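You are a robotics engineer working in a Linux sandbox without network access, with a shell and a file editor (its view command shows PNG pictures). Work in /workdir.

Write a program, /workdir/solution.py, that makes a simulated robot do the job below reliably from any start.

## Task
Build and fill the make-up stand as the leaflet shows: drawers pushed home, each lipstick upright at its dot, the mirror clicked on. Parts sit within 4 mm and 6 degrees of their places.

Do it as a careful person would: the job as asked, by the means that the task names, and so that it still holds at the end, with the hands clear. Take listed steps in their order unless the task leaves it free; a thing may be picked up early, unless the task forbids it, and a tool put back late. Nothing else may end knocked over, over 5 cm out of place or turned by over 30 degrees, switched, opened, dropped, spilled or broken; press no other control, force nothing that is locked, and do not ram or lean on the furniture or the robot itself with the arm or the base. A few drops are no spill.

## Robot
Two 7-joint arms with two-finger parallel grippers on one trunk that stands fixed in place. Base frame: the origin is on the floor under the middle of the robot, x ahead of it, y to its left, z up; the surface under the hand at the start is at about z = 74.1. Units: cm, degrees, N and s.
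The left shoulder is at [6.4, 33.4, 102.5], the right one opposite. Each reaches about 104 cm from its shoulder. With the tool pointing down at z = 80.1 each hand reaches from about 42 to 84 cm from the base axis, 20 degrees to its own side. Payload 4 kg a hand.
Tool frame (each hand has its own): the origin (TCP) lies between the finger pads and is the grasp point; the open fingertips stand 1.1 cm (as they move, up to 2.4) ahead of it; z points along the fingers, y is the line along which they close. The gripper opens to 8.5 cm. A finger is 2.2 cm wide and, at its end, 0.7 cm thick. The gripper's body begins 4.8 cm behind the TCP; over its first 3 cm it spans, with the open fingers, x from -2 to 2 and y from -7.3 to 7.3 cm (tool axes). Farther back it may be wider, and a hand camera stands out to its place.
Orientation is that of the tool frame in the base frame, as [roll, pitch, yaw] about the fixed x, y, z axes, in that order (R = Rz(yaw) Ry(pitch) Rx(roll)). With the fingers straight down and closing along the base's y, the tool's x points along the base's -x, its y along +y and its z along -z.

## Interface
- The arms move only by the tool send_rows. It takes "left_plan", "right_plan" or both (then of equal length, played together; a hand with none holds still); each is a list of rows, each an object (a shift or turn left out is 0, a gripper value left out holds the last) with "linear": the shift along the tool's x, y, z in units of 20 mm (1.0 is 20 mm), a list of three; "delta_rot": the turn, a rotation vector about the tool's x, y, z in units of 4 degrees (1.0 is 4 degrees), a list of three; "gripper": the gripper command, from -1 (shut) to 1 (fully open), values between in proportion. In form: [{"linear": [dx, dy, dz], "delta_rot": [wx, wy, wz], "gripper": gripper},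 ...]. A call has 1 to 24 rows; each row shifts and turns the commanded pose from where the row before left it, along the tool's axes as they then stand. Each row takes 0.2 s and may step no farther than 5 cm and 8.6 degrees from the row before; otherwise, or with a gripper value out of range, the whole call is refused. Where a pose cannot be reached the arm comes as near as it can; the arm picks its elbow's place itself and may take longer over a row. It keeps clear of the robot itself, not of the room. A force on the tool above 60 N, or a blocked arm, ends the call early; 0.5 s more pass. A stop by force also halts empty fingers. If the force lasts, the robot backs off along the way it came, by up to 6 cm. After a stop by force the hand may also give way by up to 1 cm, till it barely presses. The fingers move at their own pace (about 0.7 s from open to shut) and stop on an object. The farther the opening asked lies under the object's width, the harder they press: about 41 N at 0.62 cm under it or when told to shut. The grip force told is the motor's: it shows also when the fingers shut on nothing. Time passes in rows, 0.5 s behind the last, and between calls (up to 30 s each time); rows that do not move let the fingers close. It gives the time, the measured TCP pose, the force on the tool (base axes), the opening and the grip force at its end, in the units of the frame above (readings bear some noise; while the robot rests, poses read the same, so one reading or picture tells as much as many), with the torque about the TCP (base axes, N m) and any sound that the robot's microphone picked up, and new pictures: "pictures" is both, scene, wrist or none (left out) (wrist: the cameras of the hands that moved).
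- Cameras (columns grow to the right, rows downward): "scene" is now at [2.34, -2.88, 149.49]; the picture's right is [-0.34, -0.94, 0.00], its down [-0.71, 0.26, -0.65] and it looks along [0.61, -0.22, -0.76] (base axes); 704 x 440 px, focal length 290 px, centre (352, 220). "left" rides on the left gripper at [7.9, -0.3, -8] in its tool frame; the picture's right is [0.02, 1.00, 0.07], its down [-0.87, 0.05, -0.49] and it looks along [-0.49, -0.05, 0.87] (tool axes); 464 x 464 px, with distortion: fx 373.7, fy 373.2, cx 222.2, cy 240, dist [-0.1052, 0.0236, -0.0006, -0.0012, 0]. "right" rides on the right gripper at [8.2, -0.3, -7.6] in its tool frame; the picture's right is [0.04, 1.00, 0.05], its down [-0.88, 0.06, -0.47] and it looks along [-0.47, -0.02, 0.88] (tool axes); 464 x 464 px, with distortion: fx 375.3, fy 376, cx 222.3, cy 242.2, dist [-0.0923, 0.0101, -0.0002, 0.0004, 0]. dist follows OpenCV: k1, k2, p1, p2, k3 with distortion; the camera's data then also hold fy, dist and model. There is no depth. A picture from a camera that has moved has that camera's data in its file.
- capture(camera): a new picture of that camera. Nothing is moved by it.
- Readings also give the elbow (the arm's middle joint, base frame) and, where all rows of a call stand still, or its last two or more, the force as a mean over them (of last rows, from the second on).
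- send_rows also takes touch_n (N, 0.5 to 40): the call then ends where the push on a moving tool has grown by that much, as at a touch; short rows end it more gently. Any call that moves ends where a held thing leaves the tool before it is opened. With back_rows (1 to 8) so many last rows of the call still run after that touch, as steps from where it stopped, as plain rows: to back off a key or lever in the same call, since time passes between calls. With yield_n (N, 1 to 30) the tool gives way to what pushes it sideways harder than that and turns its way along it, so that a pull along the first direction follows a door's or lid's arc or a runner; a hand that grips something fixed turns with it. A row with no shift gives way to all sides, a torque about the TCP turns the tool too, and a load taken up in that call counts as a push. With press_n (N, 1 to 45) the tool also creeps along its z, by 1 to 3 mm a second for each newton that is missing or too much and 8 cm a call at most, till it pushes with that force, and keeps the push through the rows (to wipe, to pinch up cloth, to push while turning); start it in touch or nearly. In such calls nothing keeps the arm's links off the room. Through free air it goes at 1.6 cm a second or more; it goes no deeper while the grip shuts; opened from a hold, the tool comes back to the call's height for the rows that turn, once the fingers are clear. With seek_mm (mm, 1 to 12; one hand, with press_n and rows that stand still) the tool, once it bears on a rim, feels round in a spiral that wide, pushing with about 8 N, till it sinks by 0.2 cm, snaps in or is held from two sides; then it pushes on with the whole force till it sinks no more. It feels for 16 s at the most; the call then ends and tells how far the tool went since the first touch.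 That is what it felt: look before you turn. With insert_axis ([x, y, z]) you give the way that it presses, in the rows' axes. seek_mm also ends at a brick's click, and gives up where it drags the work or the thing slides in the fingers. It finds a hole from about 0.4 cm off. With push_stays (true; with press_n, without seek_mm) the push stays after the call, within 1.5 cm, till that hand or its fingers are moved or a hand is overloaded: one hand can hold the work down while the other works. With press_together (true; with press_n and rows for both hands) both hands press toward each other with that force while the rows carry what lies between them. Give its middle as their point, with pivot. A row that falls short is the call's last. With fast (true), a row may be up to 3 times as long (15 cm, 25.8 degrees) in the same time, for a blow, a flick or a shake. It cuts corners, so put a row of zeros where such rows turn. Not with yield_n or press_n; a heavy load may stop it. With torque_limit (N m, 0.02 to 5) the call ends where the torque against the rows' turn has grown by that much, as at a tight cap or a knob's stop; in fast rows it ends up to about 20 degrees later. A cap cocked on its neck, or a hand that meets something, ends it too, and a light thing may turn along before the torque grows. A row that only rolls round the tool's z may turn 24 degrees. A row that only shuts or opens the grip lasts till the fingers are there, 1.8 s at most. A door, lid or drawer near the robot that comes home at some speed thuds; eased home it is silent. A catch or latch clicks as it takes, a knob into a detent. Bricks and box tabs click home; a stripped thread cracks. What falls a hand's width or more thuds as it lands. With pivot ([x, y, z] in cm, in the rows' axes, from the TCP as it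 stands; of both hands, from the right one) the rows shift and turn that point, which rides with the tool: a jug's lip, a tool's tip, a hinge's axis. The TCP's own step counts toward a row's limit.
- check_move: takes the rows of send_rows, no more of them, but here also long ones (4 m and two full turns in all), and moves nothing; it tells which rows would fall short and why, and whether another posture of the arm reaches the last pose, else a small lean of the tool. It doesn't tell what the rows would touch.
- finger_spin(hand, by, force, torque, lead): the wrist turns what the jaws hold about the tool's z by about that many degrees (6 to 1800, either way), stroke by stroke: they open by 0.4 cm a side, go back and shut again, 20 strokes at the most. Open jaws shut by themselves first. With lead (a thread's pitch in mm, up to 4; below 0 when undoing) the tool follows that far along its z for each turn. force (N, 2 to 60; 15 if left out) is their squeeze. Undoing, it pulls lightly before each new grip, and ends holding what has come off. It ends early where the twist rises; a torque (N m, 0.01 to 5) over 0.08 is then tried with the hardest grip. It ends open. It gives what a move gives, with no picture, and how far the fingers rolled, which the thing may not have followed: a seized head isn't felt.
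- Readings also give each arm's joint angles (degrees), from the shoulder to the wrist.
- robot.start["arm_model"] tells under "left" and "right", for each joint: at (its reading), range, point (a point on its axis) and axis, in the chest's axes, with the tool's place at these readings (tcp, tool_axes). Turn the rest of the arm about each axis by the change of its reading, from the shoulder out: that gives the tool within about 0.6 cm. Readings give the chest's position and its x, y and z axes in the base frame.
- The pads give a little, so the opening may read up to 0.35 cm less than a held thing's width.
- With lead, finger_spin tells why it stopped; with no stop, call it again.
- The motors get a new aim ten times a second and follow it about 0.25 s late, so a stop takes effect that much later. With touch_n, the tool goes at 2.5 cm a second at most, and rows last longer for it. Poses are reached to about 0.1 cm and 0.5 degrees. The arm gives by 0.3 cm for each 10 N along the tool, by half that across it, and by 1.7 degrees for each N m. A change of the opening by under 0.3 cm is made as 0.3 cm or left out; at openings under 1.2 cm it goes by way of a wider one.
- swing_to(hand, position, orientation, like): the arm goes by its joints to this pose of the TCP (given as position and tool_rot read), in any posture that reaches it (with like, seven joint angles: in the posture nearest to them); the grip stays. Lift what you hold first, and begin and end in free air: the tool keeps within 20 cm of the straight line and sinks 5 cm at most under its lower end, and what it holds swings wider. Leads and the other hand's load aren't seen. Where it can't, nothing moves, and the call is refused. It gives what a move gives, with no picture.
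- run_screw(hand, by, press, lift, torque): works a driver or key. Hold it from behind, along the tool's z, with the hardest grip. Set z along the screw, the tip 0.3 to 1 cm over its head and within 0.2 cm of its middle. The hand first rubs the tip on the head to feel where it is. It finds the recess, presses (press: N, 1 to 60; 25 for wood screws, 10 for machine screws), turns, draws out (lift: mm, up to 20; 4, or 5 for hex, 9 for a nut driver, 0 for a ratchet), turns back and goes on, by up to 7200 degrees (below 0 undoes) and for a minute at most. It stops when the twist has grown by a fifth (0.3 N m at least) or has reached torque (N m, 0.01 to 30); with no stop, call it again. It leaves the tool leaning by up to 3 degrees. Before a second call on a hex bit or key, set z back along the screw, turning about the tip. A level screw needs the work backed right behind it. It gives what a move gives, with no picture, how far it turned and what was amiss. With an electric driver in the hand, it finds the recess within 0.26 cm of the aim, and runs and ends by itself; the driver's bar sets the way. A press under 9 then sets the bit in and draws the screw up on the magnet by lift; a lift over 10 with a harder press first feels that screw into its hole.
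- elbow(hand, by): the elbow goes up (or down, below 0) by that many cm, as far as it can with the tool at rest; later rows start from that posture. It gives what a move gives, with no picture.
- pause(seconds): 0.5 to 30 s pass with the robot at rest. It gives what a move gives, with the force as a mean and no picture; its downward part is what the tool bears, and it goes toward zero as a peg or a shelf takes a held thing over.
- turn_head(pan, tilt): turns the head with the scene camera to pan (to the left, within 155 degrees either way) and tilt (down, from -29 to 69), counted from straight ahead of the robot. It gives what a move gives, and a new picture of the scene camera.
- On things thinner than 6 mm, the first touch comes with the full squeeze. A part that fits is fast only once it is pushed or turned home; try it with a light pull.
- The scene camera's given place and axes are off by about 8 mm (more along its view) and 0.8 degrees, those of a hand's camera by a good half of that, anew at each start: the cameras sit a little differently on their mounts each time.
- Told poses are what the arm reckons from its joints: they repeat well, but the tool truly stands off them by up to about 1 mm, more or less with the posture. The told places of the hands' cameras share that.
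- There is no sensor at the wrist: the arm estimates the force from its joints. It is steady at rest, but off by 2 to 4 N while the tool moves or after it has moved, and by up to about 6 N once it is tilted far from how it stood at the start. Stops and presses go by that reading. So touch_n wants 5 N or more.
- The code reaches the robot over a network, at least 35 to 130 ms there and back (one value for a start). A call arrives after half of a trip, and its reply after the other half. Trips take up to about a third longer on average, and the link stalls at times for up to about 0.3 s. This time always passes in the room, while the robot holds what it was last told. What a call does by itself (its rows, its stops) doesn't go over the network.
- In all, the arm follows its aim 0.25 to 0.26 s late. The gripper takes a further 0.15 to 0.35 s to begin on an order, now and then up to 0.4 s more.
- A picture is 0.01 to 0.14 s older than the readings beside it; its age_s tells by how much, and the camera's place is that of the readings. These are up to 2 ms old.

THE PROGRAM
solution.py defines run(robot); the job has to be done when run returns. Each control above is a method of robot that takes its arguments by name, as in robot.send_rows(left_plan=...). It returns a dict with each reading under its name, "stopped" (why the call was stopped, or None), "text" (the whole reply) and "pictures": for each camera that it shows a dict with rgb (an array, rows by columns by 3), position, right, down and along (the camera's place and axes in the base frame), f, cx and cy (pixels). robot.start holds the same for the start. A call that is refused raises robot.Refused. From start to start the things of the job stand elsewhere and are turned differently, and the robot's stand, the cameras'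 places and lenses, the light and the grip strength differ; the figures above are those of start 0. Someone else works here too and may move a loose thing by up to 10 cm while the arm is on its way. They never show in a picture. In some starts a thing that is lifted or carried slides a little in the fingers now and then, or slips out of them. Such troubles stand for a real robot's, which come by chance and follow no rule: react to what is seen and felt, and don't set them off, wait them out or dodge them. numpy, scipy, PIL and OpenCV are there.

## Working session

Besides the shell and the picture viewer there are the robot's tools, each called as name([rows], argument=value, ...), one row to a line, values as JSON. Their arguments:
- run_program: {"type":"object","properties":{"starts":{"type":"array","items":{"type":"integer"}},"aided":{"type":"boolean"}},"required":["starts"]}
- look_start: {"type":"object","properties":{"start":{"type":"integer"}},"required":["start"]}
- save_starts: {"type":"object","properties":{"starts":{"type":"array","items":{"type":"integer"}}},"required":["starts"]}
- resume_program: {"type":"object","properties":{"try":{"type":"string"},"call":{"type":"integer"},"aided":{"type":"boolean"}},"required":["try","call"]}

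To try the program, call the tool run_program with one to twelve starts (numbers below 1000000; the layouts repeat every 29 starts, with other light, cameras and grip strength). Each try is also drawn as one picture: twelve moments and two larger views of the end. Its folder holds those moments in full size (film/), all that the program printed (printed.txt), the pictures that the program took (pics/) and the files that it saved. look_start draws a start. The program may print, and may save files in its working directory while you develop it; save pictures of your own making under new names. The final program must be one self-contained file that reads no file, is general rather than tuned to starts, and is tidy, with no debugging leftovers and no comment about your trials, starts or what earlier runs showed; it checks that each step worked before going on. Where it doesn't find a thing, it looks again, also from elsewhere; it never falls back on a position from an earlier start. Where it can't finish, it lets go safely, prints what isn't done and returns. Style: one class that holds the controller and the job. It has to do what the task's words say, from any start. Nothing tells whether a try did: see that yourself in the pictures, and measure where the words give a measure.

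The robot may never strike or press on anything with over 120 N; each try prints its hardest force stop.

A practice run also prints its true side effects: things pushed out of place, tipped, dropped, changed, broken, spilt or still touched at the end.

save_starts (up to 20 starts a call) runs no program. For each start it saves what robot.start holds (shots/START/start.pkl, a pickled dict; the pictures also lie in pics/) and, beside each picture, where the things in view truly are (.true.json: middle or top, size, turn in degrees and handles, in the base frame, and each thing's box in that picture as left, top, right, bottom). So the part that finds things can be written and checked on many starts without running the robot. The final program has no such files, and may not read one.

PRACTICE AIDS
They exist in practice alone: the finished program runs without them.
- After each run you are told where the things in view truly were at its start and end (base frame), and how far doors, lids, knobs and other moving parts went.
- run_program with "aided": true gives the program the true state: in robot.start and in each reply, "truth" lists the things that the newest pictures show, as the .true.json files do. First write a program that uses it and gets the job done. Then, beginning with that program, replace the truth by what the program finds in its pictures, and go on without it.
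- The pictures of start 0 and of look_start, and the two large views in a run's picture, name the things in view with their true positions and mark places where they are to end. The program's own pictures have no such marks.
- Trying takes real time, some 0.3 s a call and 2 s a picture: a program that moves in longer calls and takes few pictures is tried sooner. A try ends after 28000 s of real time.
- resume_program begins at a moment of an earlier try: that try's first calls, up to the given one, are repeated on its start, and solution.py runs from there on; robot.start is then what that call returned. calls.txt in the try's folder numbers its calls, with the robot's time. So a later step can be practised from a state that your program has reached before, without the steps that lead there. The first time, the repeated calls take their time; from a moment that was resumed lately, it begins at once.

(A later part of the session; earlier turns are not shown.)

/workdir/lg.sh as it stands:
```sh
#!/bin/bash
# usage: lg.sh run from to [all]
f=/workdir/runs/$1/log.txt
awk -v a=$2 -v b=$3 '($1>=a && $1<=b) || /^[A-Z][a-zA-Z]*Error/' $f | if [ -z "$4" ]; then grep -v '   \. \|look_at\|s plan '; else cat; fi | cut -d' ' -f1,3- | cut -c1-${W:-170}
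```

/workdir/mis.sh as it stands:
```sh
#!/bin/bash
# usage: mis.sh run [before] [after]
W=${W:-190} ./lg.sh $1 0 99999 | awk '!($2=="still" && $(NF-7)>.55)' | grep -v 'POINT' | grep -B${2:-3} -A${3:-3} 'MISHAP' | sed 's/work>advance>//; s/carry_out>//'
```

run_program(starts=[130,179,154,141,142,131,132,133])

```text
start 130: the program ran to its end; ended at 1222 s after 745 calls; force stops 0; side effects: none; picture: runs/060_start130/film.png
truly, at the start (base frame, cm): make-up stand base middle [56.1, 1.5, 74.1], turned -20.0 degrees; upright panel middle [70.4, 40.5, 77.5], turned 79.0 degrees; upright panel middle [70.8, 38.0, 77.5], turned 75.0 degrees; upright panel middle [68.9, 32.7, 77.5], turned 79.0 degrees; white back panel middle [71.2, 44.4, 77.1], turned -11.0 degrees; pink drawer middle [46.7, 23.6, 76.2], turned -97.0 degrees; pink drawer middle [71.3, 16.8, 76.2], turned -164.0 degrees; top deck middle [85.2, -15.6, 75.3], turned 123.0 degrees; ruby lipstick middle [60.4, -44.9, 77.0], turned -110.0 degrees; rose lipstick middle [62.5, -16.3, 77.0], turned -115.0 degrees; coral lipstick middle [44.7, -30.0, 77.0], turned 61.0 degrees; plum lipstick middle [61.5, -32.4, 77.0], turned -134.0 degrees; cocoa lipstick middle [57.2, -19.9, 77.0], turned 51.0 degrees; onyx lipstick middle [49.1, -18.6, 77.0], turned 126.0 degrees; black powder brush middle [42.1, -18.9, 80.5], turned 159.0 degrees; teal shadow brush middle [41.1, -23.3, 79.7], turned -134.0 degrees
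truly, at the end (base frame, cm): make-up stand base middle [51.1, -2.0, 74.1], turned -107.0 degrees; upright panel middle [47.7, -13.3, 77.7], turned 73.0 degrees; upright panel middle [51.2, -2.0, 77.7], turned 73.0 degrees; upright panel middle [54.7, 9.2, 77.7], turned -108.0 degrees; pink drawer middle [52.1, 3.8, 77.6], turned -107.0 degrees; pink drawer middle [48.7, -7.4, 77.6], turned -107.0 degrees; top deck middle [51.6, -2.1, 82.5], turned -107.0 degrees; ruby lipstick middle [54.0, 6.5, 85.5], turned -53.0 degrees; rose lipstick middle [52.9, 3.1, 85.5], turned -88.0 degrees; coral lipstick middle [51.9, -0.3, 85.5], turned 133.0 degrees; plum lipstick middle [50.7, -3.8, 85.5], turned -107.0 degrees; cocoa lipstick middle [49.8, -7.2, 85.5], turned 19.0 degrees; onyx lipstick middle [48.7, -10.6, 85.5], turned 138.0 degrees; black powder brush middle [59.1, 5.9, 88.2], turned 78.0 degrees; teal shadow brush middle [57.9, 1.7, 87.4], turned -107.0 degrees; teal shadow brush middle [54.5, -8.8, 87.4], turned -113.0 degrees
The stand is built and filled.
calls 745 real 1075

start 179: the program ran to its end; ended at 1165 s after 722 calls; force stops 0; side effects: none; picture: runs/060_start179/film.png
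truly, at the start (base frame, cm): make-up stand base middle [64.5, 7.7, 74.6], turned -163.0 degrees; upright panel middle [59.2, 48.0, 77.9], turned 64.0 degrees; upright panel middle [58.4, 44.0, 77.9], turned 64.0 degrees; upright panel middle [56.7, 40.6, 77.9], turned 64.0 degrees; white back panel middle [61.8, 51.0, 77.5], turned -26.0 degrees; pink drawer middle [50.2, 23.8, 76.6], turned -41.0 degrees; pink drawer middle [70.0, 32.8, 76.6], turned -52.0 degrees; top deck middle [93.9, -7.4, 75.7], turned -88.0 degrees; ruby lipstick middle [80.3, -30.5, 77.4], turned -38.0 degrees; rose lipstick middle [64.8, -2.4, 77.4], turned 43.0 degrees; coral lipstick middle [77.9, -24.2, 77.4], turned 69.0 degrees; plum lipstick middle [68.8, -12.1, 77.4], turned 77.0 degrees; cocoa lipstick middle [59.5, -11.4, 77.4], turned 161.0 degrees; onyx lipstick middle [66.7, -22.1, 77.4], turned 56.0 degrees; black powder brush middle [55.0, -19.7, 80.8], turned 14.0 degrees; teal shadow brush middle [61.7, -37.9, 80.0], turned -161.0 degrees
truly, at the end (base frame, cm): make-up stand base middle [64.5, 7.7, 74.6], turned -163.0 degrees; upright panel middle [75.5, 11.0, 78.1], turned 17.0 degrees; upright panel middle [64.5, 7.6, 78.1], turned 17.0 degrees; upright panel middle [53.6, 4.3, 78.1], turned 17.0 degrees; pink drawer middle [58.9, 6.7, 78.0], turned -163.0 degrees; pink drawer middle [69.8, 10.0, 78.0], turned -163.0 degrees; top deck middle [64.7, 7.3, 82.7], turned -163.0 degrees; ruby lipstick middle [72.9, 10.1, 85.6], turned -6.0 degrees; rose lipstick middle [69.6, 9.1, 85.6], turned -44.0 degrees; coral lipstick middle [66.3, 8.1, 85.6], turned 87.0 degrees; plum lipstick middle [63.0, 7.1, 85.6], turned 94.0 degrees; cocoa lipstick middle [59.6, 6.1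, 85.6], turned 118.0 degrees; onyx lipstick middle [56.3, 5.1, 85.6], turned 88.0 degrees; black powder brush middle [75.3, 5.7, 88.3], turned 47.0 degrees; teal shadow brush middle [60.8, 1.3, 87.5], turned -114.0 degrees; teal shadow brush middle [71.2, 4.5, 87.5], turned 94.0 degrees
The stand is built and filled.
calls 722 real 951

start 154: the program ran to its end; ended at 1590 s after 980 calls; force stops 0; side effects: none; picture: runs/060_start154/film.png
truly, at the start (base frame, cm): make-up stand base middle [84.8, -11.9, 74.5], turned 20.0 degrees; upright panel middle [69.6, 34.9, 77.8], turned 69.0 degrees; upright panel middle [68.2, 31.2, 77.8], turned 70.0 degrees; upright panel middle [66.9, 27.5, 77.8], turned 70.0 degrees; white back panel middle [70.9, 38.5, 77.4], turned -20.0 degrees; pink drawer middle [60.0, 9.8, 76.5], turned 4.0 degrees; pink drawer middle [80.9, 16.7, 76.5], turned 50.0 degrees; top deck middle [93.1, -39.7, 75.6], turned 2.0 degrees; ruby lipstick middle [55.7, -43.3, 77.3], turned -101.0 degrees; rose lipstick middle [66.2, -52.2, 77.3], turned -69.0 degrees; coral lipstick middle [60.1, -39.0, 77.3], turned 48.0 degrees; plum lipstick middle [75.0, -25.6, 77.3], turned -117.0 degrees; cocoa lipstick middle [76.0, -31.6, 77.3], turned -97.0 degrees; onyx lipstick middle [64.5, -22.2, 77.3], turned -107.0 degrees; black powder brush middle [57.3, -10.2, 80.7], turned 69.0 degrees; teal shadow brush middle [57.8, -14.6, 79.9], turned 142.0 degrees
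truly, at the end (base frame, cm): make-up stand base middle [60.8, 3.3, 74.5], turned 154.0 degrees; upright panel middle [71.1, -1.9, 78.0], turned 154.0 degrees; upright panel middle [60.7, 3.2, 78.0], turned -25.0 degrees; upright panel middle [50.4, 8.3, 78.0], turned -26.0 degrees; white back panel middle [57.9, -2.5, 77.5], turned -26.0 degrees; pink drawer middle [66.3, 1.4, 77.8], turned 154.0 degrees; pink drawer middle [56.0, 6.5, 77.8], turned 154.0 degrees; top deck middle [60.6, 2.8, 82.6], turned 154.0 degrees; ruby lipstick middle [68.6, -0.8, 85.6], turned -68.0 degrees; rose lipstick middle [65.4, 0.8, 85.6], turned -20.0 degrees; coral lipstick middle [62.4, 2.3, 85.6], turned 82.0 degrees; plum lipstick middle [59.1, 3.8, 85.6], turned -158.0 degrees; cocoa lipstick middle [56.0, 5.5, 85.6], turned -79.0 degrees; onyx lipstick middle [52.8, 6.9, 85.6], turned -103.0 degrees; black powder brush middle [49.8, 2.9, 88.2], turned 74.0 degrees; teal shadow brush middle [53.7, 1.0, 87.4], turned 131.0 degrees
Mishap: the left arm did not follow its way.
Mishap: the right arm did not follow its way.
The stand is built and filled.
calls 980 real 1365

start 141: the program ran to its end; ended at 1280 s after 798 calls; force stops 0; side effects: none; picture: runs/060_start141/film.png
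truly, at the start (base frame, cm): make-up stand base middle [60.7, 18.6, 74.9], turned 139.0 degrees; upright panel middle [64.2, 63.2, 78.1], turned 118.0 degrees; upright panel middle [66.0, 59.8, 78.1], turned 117.0 degrees; upright panel middle [67.8, 56.4, 78.1], turned 118.0 degrees; white back panel middle [62.5, 66.7, 77.8], turned -153.0 degrees; pink drawer middle [45.9, 40.0, 76.9], turned -70.0 degrees; pink drawer middle [61.5, 41.5, 76.9], turned -83.0 degrees; top deck middle [92.6, -7.3, 76.0], turned 119.0 degrees; ruby lipstick middle [68.2, -3.8, 77.7], turned -74.0 degrees; rose lipstick middle [72.4, -16.4, 77.7], turned -98.0 degrees; coral lipstick middle [70.2, 2.5, 77.7], turned -107.0 degrees; plum lipstick middle [63.0, -7.2, 77.7], turned -96.0 degrees; cocoa lipstick middle [74.8, -10.7, 77.7], turned -54.0 degrees; onyx lipstick middle [74.3, -0.6, 77.7], turned 71.0 degrees; black powder brush middle [54.7, -2.4, 81.1], turned -99.0 degrees; teal shadow brush middle [58.7, -21.3, 80.3], turned 166.0 degrees
truly, at the end (base frame, cm): make-up stand base middle [60.7, 18.5, 74.9], turned 139.0 degrees; upright panel middle [69.2, 11.0, 78.4], turned -41.0 degrees; upright panel middle [60.6, 18.4, 78.4], turned -40.0 degrees; upright panel middle [52.0, 25.8, 78.4], turned -40.0 degrees; white back panel middle [56.6, 13.7, 77.9], turned 139.0 degrees; pink drawer middle [65.5, 15.3, 78.2], turned 139.0 degrees; pink drawer middle [56.9, 22.8, 78.2], turned 139.0 degrees; top deck middle [60.4, 18.1, 82.9], turned 139.0 degrees; ruby lipstick middle [67.0, 12.6, 85.9], turned -70.0 degrees; rose lipstick middle [64.5, 14.8, 85.9], turned -95.0 degrees; coral lipstick middle [61.8, 17.2, 85.9], turned -89.0 degrees; plum lipstick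 middle [59.2, 19.4, 85.9], turned -139.0 degrees; cocoa lipstick middle [56.7, 21.6, 85.9], turned -75.0 degrees; onyx lipstick middle [54.0, 24.0, 85.9], turned 91.0 degrees; black powder brush middle [50.1, 20.8, 88.5], turned -49.0 degrees; teal shadow brush middle [53.2, 18.1, 87.7], turned -159.0 degrees
Mishap: the upright may have left its slot.
The stand is built and filled.
calls 798 real 1044

start 142: the program ran to its end; ended at 1196 s after 710 calls; force stops 0; side effects: none; picture: runs/060_start142/film.png
truly, at the start (base frame, cm): make-up stand base middle [64.1, 16.5, 74.2], turned -62.0 degrees; upright panel middle [57.7, 61.9, 77.4], turned 133.0 degrees; upright panel middle [57.6, 58.9, 77.4], turned 134.0 degrees; upright panel middle [62.8, 56.4, 77.4], turned 133.0 degrees; white back panel middle [55.1, 64.6, 77.0], turned 43.0 degrees; pink drawer middle [45.8, 38.6, 76.1], turned 22.0 degrees; pink drawer middle [62.3, 43.9, 76.1], turned -80.0 degrees; top deck middle [92.2, 5.1, 75.3], turned 171.0 degrees; ruby lipstick middle [71.9, -1.3, 76.9], turned -112.0 degrees; rose lipstick middle [73.5, 2.3, 76.9], turned 37.0 degrees; coral lipstick middle [59.0, -11.7, 76.9], turned -91.0 degrees; plum lipstick middle [80.8, -27.7, 76.9], turned 25.0 degrees; cocoa lipstick middle [72.4, -8.7, 76.9], turned 5.0 degrees; onyx lipstick middle [60.4, -4.0, 76.9], turned -180.0 degrees; black powder brush middle [49.1, 2.0, 80.2], turned 138.0 degrees; teal shadow brush middle [50.5, -1.9, 79.5], turned 24.0 degrees
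truly, at the end (base frame, cm): make-up stand base middle [64.2, 13.3, 74.2], turned -165.0 degrees; upright panel middle [53.5, 10.5, 77.6], turned 15.0 degrees; upright panel middle [64.2, 13.3, 77.6], turned 15.0 degrees; upright panel middle [74.9, 16.0, 77.6], turned 14.0 degrees; pink drawer middle [69.4, 15.4, 77.4], turned -165.0 degrees; pink drawer middle [58.7, 12.6, 77.4], turned -165.0 degrees; top deck middle [64.3, 12.9, 82.0], turned -165.0 degrees; ruby lipstick middle [72.4, 15.3, 84.9], turned -127.0 degrees; rose lipstick middle [69.1, 14.5, 84.9], turned 37.0 degrees; coral lipstick middle [65.9, 13.7, 84.9], turned -92.0 degrees; plum lipstick middle [62.6, 12.8, 84.9], turned 54.0 degrees; cocoa lipstick middle [59.3, 11.9, 84.9], turned -41.0 degrees; onyx lipstick middle [56.1, 11.1, 84.9], turned -135.0 degrees; black powder brush middle [56.4, 6.3, 87.4], turned 170.0 degrees; teal shadow brush middle [60.4, 7.3, 86.6], turned 24.0 degrees; teal shadow brush middle [70.5, 9.9, 86.6], turned -42.0 degrees
The stand is built and filled.
calls 710 real 1033

start 131: the program ran to its end; ended at 1509 s after 930 calls; force stops 0; side effects: none; picture: runs/060_start131/film.png
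truly, at the start (base frame, cm): make-up stand base middle [64.8, -19.9, 74.3], turned -21.0 degrees; upright panel middle [78.5, 17.1, 77.5], turned 31.0 degrees; upright panel middle [75.3, 15.1, 77.5], turned 31.0 degrees; upright panel middle [72.1, 13.2, 77.5], turned 31.0 degrees; white back panel middle [81.5, 16.7, 77.1], turned 120.0 degrees; pink drawer middle [56.2, -0.9, 76.3], turned -115.0 degrees; pink drawer middle [83.1, -3.1, 76.3], turned -134.0 degrees; top deck middle [72.5, -59.1, 75.4], turned -85.0 degrees; ruby lipstick middle [53.3, -34.2, 77.0], turned 24.0 degrees; rose lipstick middle [52.8, -53.2, 77.0], turned 93.0 degrees; coral lipstick middle [60.6, -55.4, 77.0], turned 49.0 degrees; plum lipstick middle [51.3, -56.3, 77.0], turned -59.0 degrees; cocoa lipstick middle [49.0, -39.3, 77.0], turned -14.0 degrees; onyx lipstick middle [67.4, -40.2, 77.0], turned -20.0 degrees; black powder brush middle [41.1, -40.7, 80.3], turned -59.0 degrees; teal shadow brush middle [37.7, -58.9, 79.6], turned -154.0 degrees
truly, at the end (base frame, cm): make-up stand base middle [62.1, -17.2, 74.3], turned 23.0 degrees; upright panel middle [72.2, -12.9, 77.7], turned 23.0 degrees; upright panel middle [62.1, -17.1, 77.7], turned -157.0 degrees; upright panel middle [51.9, -21.3, 77.7], turned 23.0 degrees; white back panel middle [59.7, -11.5, 77.3], turned -157.0 degrees; top deck middle [62.0, -16.7, 82.1], turned 23.0 degrees; ruby lipstick middle [54.4, -20.2, 84.9], turned 32.0 degrees; rose lipstick middle [57.5, -18.9, 84.9], turned 56.0 degrees; coral lipstick middle [60.5, -17.7, 84.9], turned 86.0 degrees; plum lipstick middle [63.6, -16.4, 84.9], turned -52.0 degrees; cocoa lipstick middle [66.7, -15.1, 84.9], turned 23.0 degrees;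 onyx lipstick middle [69.7, -13.8, 84.9], turned -28.0 degrees; black powder brush middle [51.7, -16.2, 87.4], turned -22.0 degrees; teal shadow brush middle [65.1, -10.6, 86.7], turned -41.0 degrees; teal shadow brush middle [55.5, -14.6, 86.7], turned -35.0 degrees; black powder brush middle [68.8, -9.0, 87.4], turned 106.0 degrees
Mishap: stopped in row 5 (left hand): the held thing left the tool.
Mishap: the back panel is not where it was.
The stand is built and filled.
calls 930 real 1333

start 132: the program ran to its end; ended at 1152 s after 724 calls; force stops 0; side effects: none; picture: runs/060_start132/film.png
truly, at the start (base frame, cm): make-up stand base middle [61.3, -10.0, 74.3], turned 24.0 degrees; upright panel middle [56.5, 31.0, 77.6], turned 73.0 degrees; upright panel middle [55.3, 27.4, 77.6], turned 73.0 degrees; upright panel middle [54.2, 23.7, 77.6], turned 73.0 degrees; white back panel middle [57.6, 34.7, 77.2], turned 163.0 degrees; pink drawer middle [45.7, 12.0, 76.3], turned -92.0 degrees; pink drawer middle [66.2, 11.8, 76.3], turned -102.0 degrees; top deck middle [79.6, -43.3, 75.4], turned -168.0 degrees; ruby lipstick middle [63.7, -44.3, 77.1], turned -81.0 degrees; rose lipstick middle [41.8, -21.7, 77.1], turned 178.0 degrees; coral lipstick middle [43.7, -63.6, 77.1], turned 72.0 degrees; plum lipstick middle [49.0, -41.3, 77.1], turned 110.0 degrees; cocoa lipstick middle [58.4, -23.9, 77.1], turned -116.0 degrees; onyx lipstick middle [57.6, -33.7, 77.1], turned 171.0 degrees; black powder brush middle [41.8, -29.0, 80.5], turned -134.0 degrees; teal shadow brush middle [41.6, -33.4, 79.7], turned -7.0 degrees
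truly, at the end (base frame, cm): make-up stand base middle [52.4, -7.3, 74.3], turned 23.0 degrees; upright panel middle [42.0, -11.6, 77.8], turned 24.0 degrees; white back panel middle [49.9, -1.4, 77.3], turned 23.0 degrees; top deck middle [52.3, -6.8, 82.3], turned 23.0 degrees; ruby lipstick middle [44.5, -10.4, 85.3], turned -42.0 degrees; rose lipstick middle [47.6, -9.1, 85.3], turned -176.0 degrees; coral lipstick middle [50.8, -7.8, 85.3], turned 140.0 degrees; plum lipstick middle [54.0, -6.5, 85.3], turned 149.0 degrees; cocoa lipstick middle [57.1, -5.1, 85.3], turned -94.0 degrees; onyx lipstick middle [60.3, -3.7, 85.3], turned -165.0 degrees; black powder brush middle [41.7, -6.3, 87.9], turned -37.0 degrees; teal shadow brush middle [55.4, -0.5, 87.1], turned -15.0 degrees; teal shadow brush middle [45.6, -4.7, 87.1], turned -179.0 degrees; black powder brush middle [59.4, 1.1, 87.9], turned -33.0 degrees; gold mirror stem middle [50.5, -2.6, 85.4], turned -67.0 degrees; round mirror middle [50.5, -2.6, 92.8], turned 22.0 degrees
The stand is built and filled.
calls 724 real 974

start 133: the program ran to its end; ended at 1041 s after 683 calls; force stops 0; side effects: none; picture: runs/060_start133/film.png
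truly, at the start (base frame, cm): make-up stand base middle [64.3, -4.4, 75.3], turned -26.0 degrees; upright panel middle [77.5, 39.1, 78.5], turned 79.0 degrees; upright panel middle [75.8, 34.3, 78.5], turned 79.0 degrees; upright panel middle [75.1, 30.7, 78.5], turned 79.0 degrees; white back panel middle [77.3, 41.7, 78.1], turned 169.0 degrees; pink drawer middle [65.8, 19.3, 77.2], turned -108.0 degrees; pink drawer middle [80.7, 16.2, 77.2], turned -92.0 degrees; top deck middle [73.7, -38.3, 76.4], turned -87.0 degrees; ruby lipstick middle [63.9, -30.4, 78.0], turned -10.0 degrees; rose lipstick middle [58.1, -23.4, 78.0], turned 120.0 degrees; coral lipstick middle [54.1, -43.4, 78.0], turned -61.0 degrees; plum lipstick middle [54.6, -20.8, 78.0], turned -63.0 degrees; cocoa lipstick middle [71.2, -55.3, 78.0], turned 14.0 degrees; onyx lipstick middle [56.8, -48.1, 78.0], turned -124.0 degrees; black powder brush middle [43.0, -30.1, 81.3], turned -95.0 degrees; teal shadow brush middle [43.8, -34.3, 80.6], turned -109.0 degrees
truly, at the end (base frame, cm): make-up stand base middle [55.6, -4.4, 75.3], turned -85.0 degrees; upright panel middle [56.6, -15.4, 78.7], turned 96.0 degrees; upright panel middle [54.7, 6.6, 78.7], turned -85.0 degrees; upright panel middle [55.6, -4.4, 78.7], turned -84.0 degrees; white back panel middle [61.7, -3.9, 78.2], turned 95.0 degrees; pink drawer middle [55.4, -10.0, 78.5], turned -85.0 degrees; pink drawer middle [54.4, 1.0, 78.5], turned -85.0 degrees; top deck middle [56.0, -4.4, 83.1], turned -85.0 degrees; ruby lipstick middle [54.9, 4.0, 86.0], turned 26.0 degrees; rose lipstick middle [55.2, 0.7, 86.0], turned 139.0 degrees; coral lipstick middle [55.6, -2.7, 86.0], turned -27.0 degrees; plum lipstick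 middle [55.8, -6.1, 86.0], turned -58.0 degrees; cocoa lipstick middle [56.2, -9.4, 86.0], turned 80.0 degrees; onyx lipstick middle [56.4, -12.8, 86.0], turned -89.0 degrees; black powder brush middle [59.6, 5.3, 88.5], turned -89.0 degrees; teal shadow brush middle [60.9, -9.2, 87.8], turned -74.0 degrees
The stand is built and filled.
calls 683 real 927
```

```bash
cd /workdir; for r in 154 141; do echo == $r; ./mis.sh 060_start$r 10 3 | cut -c1-230; done; grep -h FINAL runs/060_*/log.txt | cut -c1-330; ls runs/060_start154 | grep -v "state_\|fit" | head -20
```

```text
== 154
58 likeliest shadow brush 0.23 59 [57.79 -14.55 74.24]
79 likeliest shadow brush 0.33 59 [57.75 -14.6 74.27]
86 likeliest shadow brush 0.39 59 [57.75 -14.58 74.22]
86 likeliest powder brush 0.62 1 [57.33 -10.21 74.15]
86 likeliest powder brush 0.53 19 [58.29 -18.93 74.16]
86 likeliest mirror 0.56 1 [55.15 33.37 74.5]
86 likeliest post 0.47 19 [58.72 -23.29 74.14]
86 CHOSEN upright left [0 0 6.2] -40 12.22 3.20 left [0 0 6.2] -40 5.40 3.20 meet None cost 17.61
90 ELBOW left [-33 40 -40 119 -36 -11 66] [-5 32 0 120 -122 19 143]
91 ASTRAY left 0.06 0.18 [-19 34 -19 120 34 -11 -8] [61.7 29.44 86.51 -179.7 -40.2 -20.2]
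91 MISHAP the left arm did not follow its way approach>poise>travel>cross
91 UNFLIP left [-19 34 -19 120 34 -11 -8]
91 travel fault left 9.80 ease -9.80 [-3 24 0 126 -158 45 -173] 5 16 over 0.00 [61.7 29.44 86.51 -179.7 -40.2 -20.2] [70.19 24.44 125.98 -101.7 -69.1 -95.2]
126 measure base 0.83 [-0.06 -0.01 0.04 0.07 0.05 -0.04] [0 0.02 0.03 -0.07 0.06 0.02] [-0.01 0.04 0.01 -0.06 -0.05 -0.01] [-0.01 0.03 0.02 -0.07 0.05 0.02]
--
271 CHOSEN back panel left [-5 0 5.5] 0 1.65 3.00 left [-5 0 5.5] 0 2.18 3.00 meet None cost 3.82
276 measure back panel 0.89 [0.01 0 -0.01 0.04 0.01 -0.01]
291 measure back panel 0.93 [-0.07 0 0 0 0.08 0] base 0.68 [0 -0.01 -0.04 -0.01 -0.03 0.08] [0.01 0.02 0.05 -0.06 0 0.08]
295 short back panel 0.05
301 measure back panel 0.82 [-0.07 0 -0.06 -0.1 0.03 0.03] base 0.61 [-0.04 0.04 0 0.12 0.02 0.14] [-0.03 -0.03 0.04 0.06 -0.05 0]
305 measure back panel 0.79 [0 -0.01 0.09 -0.12 0.08 -0.03] base 0.61 [0 -0.01 0.01 0.01 -0.01 -0.23] [-0.02 -0.05 0.04 0.06 -0.06 0.05]
305 PLACED back panel [0.06 0.02 0.01 0.1 0.14 -0.11]
305 CHOSEN deck right [0 -0.3 2.7] -40 10.31 4.80 left [7 -0.3 2.7] 20 25.57 5.50 meet [63.71 -3.7 91.35 0 7.2 90] cost 59.12
309 ELBOW right [-22 64 -34 64 -127 -23 -25] [-7 59 0 64 -19 18 -155]
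310 ASTRAY right 0.09 0.23 [-17 62 -21 64 -150 -18 -10] [87.73 -40.48 82.81 -179.8 40 -178.2]
310 MISHAP the right arm did not follow its way approach>poise>travel>cross
313 UNFLIP right [-17 62 -21 64 -150 -18 -10]
355 measure base 0.69 [-0.03 0 -0.08 -0.41 0.15 0.02] [0.08 -0.02 0.04 -0.04 -0.05 0.01] [-0.09 0.01 -0.08 0.14 0.09 -0.09] [0.01 -0.05 0.08 0.02 0.04 0.04]
355 CHOSEN deck right [0 -0.3 2.7] -40 9.24 4.80 left [7 -0.3 2.7] 20 29.05 5.50 meet [47.71 -4.37 93.14 0 32.2 90] cost 61.37
== 141
185 measure deck 0.76 [0 0 0 0.04 0 0]
185 PULL 21.37 [13.41 -0.51 0 0 0 15]
192 CHOSEN deck left [0 -0.3 2.7] 50 13.80 4.70 left [0 -0.3 2.7] 50 17.35 4.70 meet None cost 31.15
199 ELBOW left [-6 65 -25 69 -46 18 89] [6 62 0 69 -79 31 105]
201 measure deck 0.82 [0 0 -0.01 -0.05 0 0]
207 measure deck 0.71 [0 0 0 0 0 0]
217 measure deck 0.75 [-0.01 0.01 -0.05 0.1 0.18 0] base 0.69 [0.08 0.11 -0.1 -0.06 -0.03 0.01] [0.03 0.03 0.01 -0.05 0.07 0.08]
220 short deck 0.05
222 measure deck 0.72 [0.01 0.01 -0.01 0.11 0.08 0.03] base 0.55 [0.26 -0.07 -0.04 -0.01 0.07 -0.16] [0.06 0.04 -0.02 -0.09 0.01 0]
226 measure deck 0.80 [0 -0.01 0.09 0.03 0.03 0.01] base 0.58 [0.07 -0.07 -0.04 -0.02 0.04 0.04] [0.03 0.06 0.02 -0.06 -0.03 0.03]
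226 MISHAP the upright may have left its slot look_over>measure_at_stand
265 measure base 0.76 [0.01 -0.02 0.02 0.01 0.03 0] [-0.02 0.07 0.05 -0.18 0 -0.05] [-0.01 0.03 0.02 -0.01 0.03 -0.02] [-0.02 0.01 -0.02 -0.02 -0.02 0.06]
270 measure deck 0.82 [-0.01 -0.01 0 -0.03 -0.08 0.11] [0.02 -0.02 0.06 0 -0.01 -0.15]
270 DOTS ['ruby', 'rose', 'cora', 'plum', 'coco', 'onyx'] [2.96 2.09 2.81 1.2 2.98 1.93] [9.27 4.33 6.24 4.83 5.37 7.35]
739 1070s FINAL upri 0.24 2 upri 0.07 0 upri 0.08 0 back 0.05 0 deck 0.03 0 draw 0.12 0 draw 0.10 0 ruby 0.14 0 rose 0.07 1 plum 0.05 1 cora 0.08 1 coco 0.12 1 onyx 0.03 1 shad 0.13 1 shad 0.09 0 powd 0.06 1 powd 0.06 1 post 0.04 0 mirr 0.06 2
924 1328s FINAL upri 0.05 1 upri 0.02 1 upri 0.04 1 back 0.12 0 deck 0.06 0 draw 0.14 0 draw 0.15 0 ruby 0.05 0 cora 0.04 0 coco 0.06 1 rose 0.04 0 plum 0.04 1 onyx 0.04 0 shad 0.10 0 shad 0.09 1 powd 0.05 0 powd 0.07 0 post 0.06 1 mirr 0.04 1
719 969s FINAL upri 0.28 2 upri 0.04 0 upri 0.04 0 back 0.06 0 deck 0.07 0 draw 0.18 0 draw 0.21 1 coco 0.03 1 rose 0.03 1 onyx 0.07 1 plum 0.05 0 ruby 0.09 0 cora 0.04 1 shad 0.11 0 shad 0.07 0 powd 0.06 0 powd 0.06 0 post 0.06 1 mirr 0.04 1
677 921s FINAL upri 0.04 1 upri 0.03 0 upri 0.05 0 back 0.15 1 deck 0.17 0 draw 0.28 1 draw 0.29 1 rose 0.06 1 onyx 0.03 1 plum 0.07 1 ruby 0.08 1 cora 0.04 0 coco 0.10 1 shad 0.12 0 shad 0.13 1 powd 0.06 0 powd 0.07 0 post 0.04 0 mirr 0.01 0
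793 1040s FINAL upri 0.08 1 upri 0.03 1 upri 0.07 0 back 0.09 1 deck 0.08 1 draw 0.11 1 draw 0.15 1 cora 0.03 1 ruby 0.05 1 plum 0.05 0 onyx 0.04 1 coco 0.06 1 rose 0.05 1 shad 0.08 1 shad 0.10 1 powd 0.04 0 powd 0.06 0 post 0.10 1 mirr 0.05 0
704 1028s FINAL upri 0.12 1 upri 0.04 0 upri 0.14 1 back 0.06 1 deck 0.16 0 draw 0.11 0 draw 0.08 1 onyx 0.06 1 cora 0.05 1 coco 0.03 1 plum 0.07 1 ruby 0.04 1 rose 0.10 1 shad 0.07 0 shad 0.06 0 powd 0.04 0 powd 0.04 0 post 0.09 1 mirr 0.05 1
975 1361s FINAL upri 0.03 1 upri 0.04 0 upri 0.03 0 back 0.06 0 deck 0.06 0 draw 0.12 1 draw 0.09 1 onyx 0.05 1 cora 0.08 1 ruby 0.11 1 plum 0.04 0 coco 0.06 0 rose 0.05 2 shad 0.11 1 shad 0.09 1 powd 0.03 0 powd 0.03 0 post 0.11 1 mirr 0.07 0
717 947s FINAL upri 0.05 1 upri 0.05 0 upri 0.09 1 back 0.07 0 deck 0.11 0 draw 0.29 0 draw 0.27 1 onyx 0.07 1 plum 0.06 1 coco 0.06 1 cora 0.08 2 ruby 0.04 1 rose 0.07 1 shad 0.10 0 shad 0.10 0 powd 0.09 0 powd 0.10 0 post 0.06 0 mirr 0.03 0
calls.txt
film
film.png
log.txt
pics
printed.txt
solution.py
tape.pkl
world.pkl
```

View /workdir/runs/060_start154/film.png

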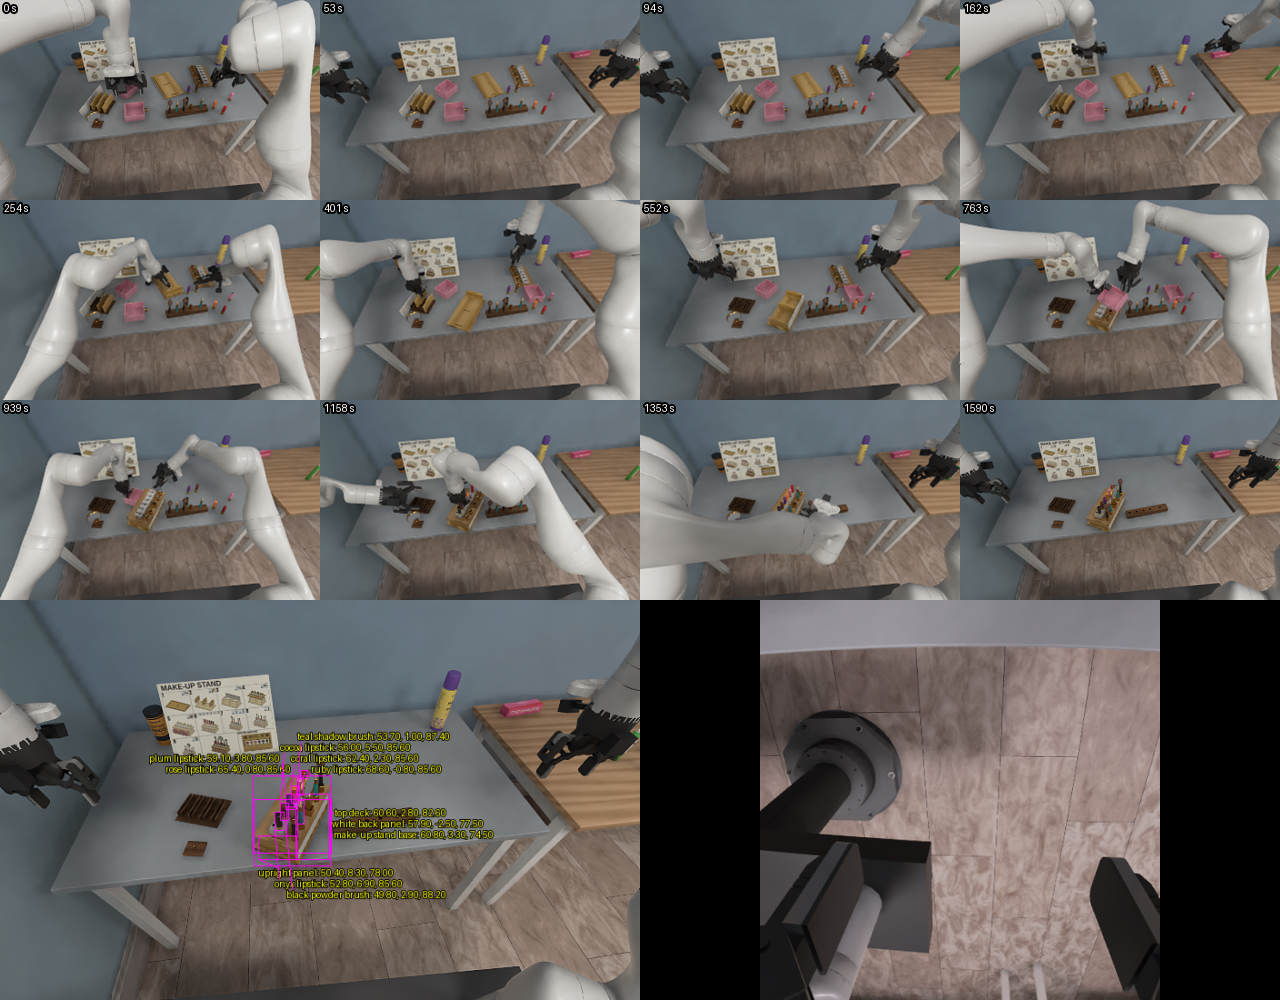

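```bash
cd /workdir && cat src/j_put*.py
```

```text
    # ------------------------------------------------------------ taking and putting

    def approach(self, part, hold):
        """Brings a hand before a part and takes a close look; tells whether the part lies about as the hold supposes."""
        def poise():
            self.set_opening(hand, hold.opening)
            self.travel(hand, goal @ shift(z=-STAND_OFF), [goal, shift(z=8) @ goal])
            return [self.picture(hand)]

        def from_all_sides():
            from_aside = self.look_round(apply(before, part.shape.centre), 25 + part.shape.radius, 3)
            return poise() + from_aside

        hand, before = hold.hand, part.pose
        goal, upward = self.where(part) @ hold.turned @ hold.grip.frame, abs(self.where(part)[2, :3])
        spread = np.r_[.25, .25, .25, 2, 2, 2] if part.hand else np.r_[.2 - .16 * upward, .3 + 2 * upward]
        views = poise()
        if part.name == 'post' and not part.hand and upward[2] > .9:  # from afar, it doesn't show how it is turned
            self.best_guess(views, part, [before @ turn(Z, wrapped(angle, 90)) for angle in range(0, 90, 9)], spread)
        elif part.shape.radius > 6 and not part.sunk and not excluding([part], self.loose()):  # shifted lengthwise, it looks alike
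            guesses = [before] + [before @ pose(axis * way) for axis in np.eye(3)[upward < .1] for way in np.arange(-10.5, 11)]
            self.best_guess(views, part, guesses, spread)
            if apart(before, part.pose)[0] > .8:
                views = from_all_sides()
                self.best_guess(views, part, guesses, spread)
        elif part.sunk and support(sightings(views, [part], self.things))[1] < 15:  # a brush's head may hide its handle
            views = from_all_sides()
        if self.measure(views, [part], [spread])[0] < SURE - .1 * (self.kinds[part.name].symmetry > 2):
            part.pose = before
            raise RuntimeError(f'the {part.name} is not where it was')
        distance, angle = apart(before, part.pose)
        return distance < .8 and angle < 8

    def grasp(self, part, hold):
        """Closes a hand on the part that it has approached."""
        hand, frame, width = hold.hand, hold.grip.frame, hold.grip.width
        part.pose = part.pose @ hold.turned
        goal = self.where(part) @ frame
        lead = self.steer(hand, goal @ shift(z=-4.2), 2 * Z, (hold.opening - width) / 7)
        if self.move(hand, goal @ lead, touch_n=9) and apart(self.tool(hand), goal)[0] > .5:
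            self.move(hand, goal @ shift(z=-STAND_OFF))
            raise RuntimeError(f'the fingers met something on their way to the {part.name}')
        if width > 5:  # a lying panel offers only its edges, so the fingers feel their way down beside them
            self.set_opening(hand, width + .5)
            self.move(hand, goal @ lead @ shift(z=.6), step=.08, touch_n=5)
        for opening in (width - 1, 0) if width > 5 else (0,):
            self.set_opening(hand, opening)
            if abs(self.opening(hand) + .1 - width) > .35 or self.opening(hand) < .06:
                self.let_go(hand, hold.opening)
                raise RuntimeError(f'the fingers did not close on the {part.name}')
        sliding = difference(frame, inverse(self.where(part)) @ self.tool(hand)) * [1, 0, 1, 0, 1, 0]
        part.pose, part.hand, part.grip = inverse(nudged(frame, sliding)), hand, hold.grip

    def lift(self, part):
        """Lifts a grasped part. So that nothing comes along, it is first righted if it leans in its seat, and in a holder it
        is twisted to and fro. At full stretch the arm may be too weak for it; then it is drawn nearer until it rises."""
        hand, start, foot = part.hand, self.aims[part.hand], pose(self.where(part)[:3, 3])
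        if self.awaited(part) and apart(foot, seat_of(part.place))[0] < .7 and self.where(part)[2, 2] > .95:
            start = foot @ aligning(self.where(part)[:3, 2], Z) @ inverse(foot) @ start
            self.move(hand, start, step=.1, touch_n=15)
        twists = [foot @ shift(z=rise) @ turn(Z, 4 * np.sin(21 * rise)) @ inverse(foot) @ start
                  for rise in np.arange(0, 1.15 * part.sunk + .01, .05)]
        top, nearer = shift(z=part.sunk + 3) @ start, pose(1.5 * unit((shoulder(hand) - start[:3, 3]) * [1, 1, 0]))
        self.play({hand: twists + straight([twists[-1], top], .5)}, touch_n=40)
        part.sunk = 0.
        for _ in range(8):
            if self.tool(hand)[2, 3] < top[2, 3] - .6 and self.room(hand, nearer @ top, self.obstacles()) > .5:
                top = nearer @ top
                self.move(hand, top, step=.5, touch_n=40)
        log_drop(self, part)  #D
        self.check_held(part)

    def fetch(self, plan):
        """Gets a part into the hand that is to put it down."""
        part, hand = plan.part, plan.take.hand
        if not part.hand:
            self.grasp(part, plan.take)
            self.lift(part)
        if part.hand != plan.put.hand:
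            self.check_sag(part)
            self.travel(hand, plan.meeting.offered @ inverse(part.pose))
            self.check_held(part)
            self.measure_in_hand(self.both_views(hand, part), part)
            self.approach(part, plan.meeting)
            self.grasp(part, plan.meeting)
            self.let_go(hand, plan.take.grip.width + 1.2)
            self.check_held(part)
        self.check_sag(part)
        if hand != part.hand:
            self.park(hand)

    def check_sag(self, part):
        if part.name == 'deck':
            self.measure_in_hand([self.picture(part.hand)], part)

    def measure_in_hand(self, views, part, measure=None):
        """Measures a held part, which may have slid down between the pads, and tells whether it was made out.
        If that is in doubt, it may have swung there, or have been moved before the fingers closed."""
        measure = measure or (lambda: self.measure(views, [part], [self.in_hand_spread(part)]))
        before, gripped, pivot = part.pose, inverse(part.grip.frame), pose(part.grip.point * self.scale)
        down = unit(self.tool(part.hand)[2, :3] * [-1, 0, -1])
        slid = [pose(way * down) @ gripped for way in np.arange(0, 4.1, .8)]
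        swung = [before @ pivot @ turn(part.grip.closing, angle) @ inverse(pivot)
                 for angle in range(-84, 85, 7) if abs(angle) < 40 or part.name == 'deck']
        moved = [pose(way * np.cross(down, Y)) @ gripped for way in np.arange(-8, 8.1, .8) if abs(way) < part.shape.high[:2].max()]
        trials = [(SURE, before)]
        for guesses in (slid + swung * (part.name == 'deck'), swung + moved):
            if trials[-1][0] < SURE + .1:
                self.best_guess(views, part, [before] + guesses, self.in_hand_spread(part))
                trials.append((measure()[0], part.pose))
        share, part.pose = max(trials, key=first_of)
        return share > SURE

    def check_held(self, part):
        if self.opening(part.hand) < .06:
            raise RuntimeError(f'the {part.name} has slipped out of the fingers')

    def let_go(self, hand, opening):
        self.set_opening(hand, opening)
        for part in self.held(hand):
            part.pose, part.hand = self.where(part), None
        self.move(hand, self.aims[hand] @ shift(z=-STAND_OFF), step=1.2)

    def steer(self, hand, goal, tip, tolerance=.05):
        """Moves to a pose and takes out the arm's lag until a point on the tool is in place; returns the aim's lead."""
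        start, lead = self.aims[hand], pose()
        for _ in range(4):
            if self.move(hand, goal @ lead, step=.7, touch_n=20):
                self.move(hand, start)
                raise RuntimeError(f'the {hand} hand met something')
            miss = difference(self.tool(hand), goal)
            if norm((apply(goal, tip) - apply(self.tool(hand), tip)) * [1, 1, .5]) < tolerance and norm(miss[3:]) < 7 * tolerance:
                break
            lead = nudged(lead, .7 * miss)
        return lead

    def lower(self, part, end, depth, force=14):
        """Lowers a held part into a seat of that depth; returns how far it stops short."""
        hand, goal = part.hand, end @ inverse(part.pose)
        lead = self.steer(hand, shift(z=depth + .3) @ goal, part.pose[:3, 3])
        self.move(hand, shift(z=-.06) @ goal @ lead, step=.22, touch_n=force)
        return self.where(part)[2, 3] - end[2, 3]

    def in_hand_spread(self, part, doubt=1):
        """How far a part may have slid and turned between the pads."""
        closing = part.grip.closing
        return np.r_[.06 + .35 * doubt * (1 - closing), .6 + 3 * doubt * closing]

    def sight(self, part, doubt):
        """Measures a held part against the stand, and the mirror also against its post; tells whether it was made out."""
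        self.check_held(part)
        items, spreads, views = [part], [self.in_hand_spread(part, doubt)], self.both_views(part.hand, part, (99, 99, 3.5))
        if part.name == 'mirror':
            items, spreads = items + [part.place.host.part], spreads + [[.08, .08, .05, 1, 1, 1.5]]
        return self.measure_in_hand(views, part, lambda: self.measure_at_stand(views, items, spreads, doubt))

    def insert(self, part, put):
        """Lowers a held part into its seat in the stand. One that has swung in the fingers is righted and measured anew first."""
        def poise():
            goal = seat_of(part.place) @ put.turned @ inverse(part.pose)
            self.travel(hand, hover @ goal, [goal, goal @ shift(z=-STAND_OFF)])

        hand, depth = part.hand, self.kinds[part.name].depth * self.scale
        above = depth + HOVER + .09 * part.shape.high[:2].max()
        hover = pose(above * Z + .9 * (part.name == 'back panel') * self.base.pose[:3, 1])
        poise()
        for doubt in (1, 2, 3, 2, 1):
            before = part.pose
            if not self.sight(part, doubt):
                continue
            if apart(before, part.pose)[1] > 3.5:
                gap = self.clearance(part.shape, [self.where(part)], self.obstacles(), 1)
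                log('SWUNG', part.name, difference(before, part.pose), gap)  #D
                poise()
                if gap < .3:
                    raise RuntimeError(f'the {part.name} may have brushed the stand')
                continue
            end = seat_of(part.place) @ put.turned
            caught = self.lower(part, end, depth) > .3
            if caught:
                self.play({hand: [self.aims[hand]] * 2}, press_n=12, seek_mm=4, insert_axis=(-self.aims[hand][2, :3]).tolist())
            self.check_held(part)
            short = self.where(part)[2, 3] - end[2, 3]
            log('short', part.name, short)  #D
            if short < .3 and (depth > TAB * self.scale or not self.sight(part, 1 + caught) or self.seated(part)):
                return
            self.move(hand, shift(z=above - short) @ self.aims[hand], step=.8)
            self.aims[hand] = self.tool(hand)
        raise RuntimeError(f'the {part.name} does not go in')

    def clicked(self):
        return 'snap' in self.heard or 'click' in self.heard

    def click_on(self, mirror):
        """Presses the held mirror straight down on its pin, harder and harder, until it is heard to click."""
        hand, start, pressed = mirror.hand, self.tool(mirror.hand), np.zeros(3)
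        while not self.clicked() and self.state[hand + '_wrist_force'][2] < 45 and pressed[2] > -7:
            step = (start - self.tool(hand))[:3, 3] * [1, 1, 0] - .35 * Z
            self.move(hand, pose(step) @ self.aims[hand], step=.2)
            pressed += step
        log('press', difference(seat_of(mirror.place), self.where(mirror)), self.state[hand + '_wrist_force'], self.heard)  #D
        sunk = start[2, 3] - self.tool(hand)[2, 3]
        self.move(hand, pose((3 * (not self.clicked()) - sunk) * Z - pressed) @ self.aims[hand], step=.4)
        if not self.clicked():
            raise RuntimeError('the mirror does not click')

    def slide_in(self, drawer, put):
        """Rests the rear of a held drawer on the base and leads it into its bay, one corner after the other, and on as far
        as the hand has room."""
        hand, last, rear = drawer.hand, RELEASES[put.place], shift(y=drawer.shape.high[1])

        def tool_at(out, aside=0., yaw=0., rise=0.):
            slant = rear @ turn(Z, yaw) @ turn(X, -.8) @ inverse(rear)
            return seat_of(drawer.place) @ shift(aside, -out * self.scale, rise) @ slant @ inverse(drawer.pose)

        self.travel(hand, tool_at(DRAWN_OUT, rise=.6), [tool_at(last)])
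        for doubt, side in ((1, 1), (2, -1), (3, 1), (2, -1)):
            if not self.sight(drawer, doubt):
                continue
            self.move(hand, tool_at(ON_LEDGE, rise=.5), step=.5, touch_n=7)
            lead = self.steer(hand, tool_at(ON_LEDGE), (drawer.pose @ rear)[:3, 3], .1)
            entry = (AT_MOUTH + .8, -.3, 5), (AT_MOUTH, -.3, 5), (AT_MOUTH, .3, 5), (AT_MOUTH - .5, .3, 0), (AT_MOUTH - 1, 0, 0)
            self.move(hand, *[tool_at(out, side * aside, side * yaw) @ lead for out, aside, yaw in entry], step=.25, touch_n=15)
            with contextlib.suppress(RuntimeError):
                if self.sight(drawer, 3) and self.misplacement(drawer)[1] > (.4 - AT_MOUTH) * self.scale:
                    self.move(hand, tool_at(last) @ lead, step=.5, touch_n=10)
                    log('slid', difference(seat_of(drawer.place), self.where(drawer)))  #D
                    if self.misplacement(drawer)[1] > -RELEASES[-1] - .7:
                        return
            log('CAUGHT', difference(seat_of(drawer.place), self.where(drawer)))  #D
            self.move(hand, tool_at(ON_LEDGE) @ lead, tool_at(DRAWN_OUT, rise=.6), step=.5, touch_n=15)
        raise RuntimeError('the drawer does not go in')

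    def plan_push(self, drawer):
        """The hand and the pose of its shut fingers, in the drawer's frame, with which to push on the knob."""
        points, options = self.obstacles([drawer]), []
        ends = np.array([seat_of(drawer.place), drawer.pose @ shift(y=-1.5), drawer.pose @ shift(0, -1.5, 4)])
        for push in self.pushes:
            free = self.clearance(hand_shape(0.), ends @ push.frame, points, 1.5)
            options += [(2 * self.strain(hand, ends @ push.frame).max() + push.cost + 2.5 / free, hand, push.frame)
                        for hand in SIDES if free > .25]
        cost, hand, frame = min(options, key=first_of, default=(np.inf, None, None))
        if cost == np.inf:
            raise RuntimeError('no hand reaches the knob')
        return hand, frame

    def push_home(self, drawer):
        """Pushes on a drawer's knob with shut fingers until the drawer meets the back panel."""
        def poise(*later):
            self.set_opening(hand, 0)
            self.travel(hand, drawer.pose @ shift(0, -1.5, 4) @ frame, later)

        hand, frame = self.plan_push(drawer)
        poise(seat_of(drawer.place) @ frame)
        self.look_over(drawer, hand)
        poise()
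        if not self.move(hand, drawer.pose @ shift(y=-1.2) @ frame, touch_n=9):
            home = seat_of(drawer.place)
            self.move(hand, home @ shift(y=.12) @ frame, step=.35, touch_n=7)
            drawer.pose = home @ shift(y=min(difference(home, self.tool(hand) @ inverse(frame))[1], 0))
            self.move(hand, drawer.pose @ shift(y=-1.5) @ frame, step=.7)
        self.move(hand, shift(z=6) @ self.aims[hand])
        self.look_over(drawer, hand)
        if not self.seated(drawer):
            raise RuntimeError('the drawer is not home')

    def look_over(self, part, hand):
        """Measures a part that has been let go in the stand."""
        views = self.both_views(hand, part, (99, -5 if part.name == 'drawer' else 99, 99))
        if self.measure_at_stand(views, [part], [IN_STAND])[0] < SURE:
            raise RuntimeError(f'the {part.name} is not in its place')
        log('PLACED', part.name, self.misplacement(part))  #D

    def misplacement(self, part):
        """The step from where a part's middle belongs to where it is."""
        seat, middle = seat_of(part.place), pose(part.shape.centre)
        nearest = min(self.where(part) @ self.kinds[part.name].turns, key=lambda frame: apart(frame, seat)[1])
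        return self.spread(part, difference(seat @ middle, nearest @ middle))

    def seated(self, part):
        step = self.misplacement(part)
        return norm(np.r_[step[:2], max(step[2], 0)]) < .36 and step[2] > -.6 and norm(step[3:]) < 5
```

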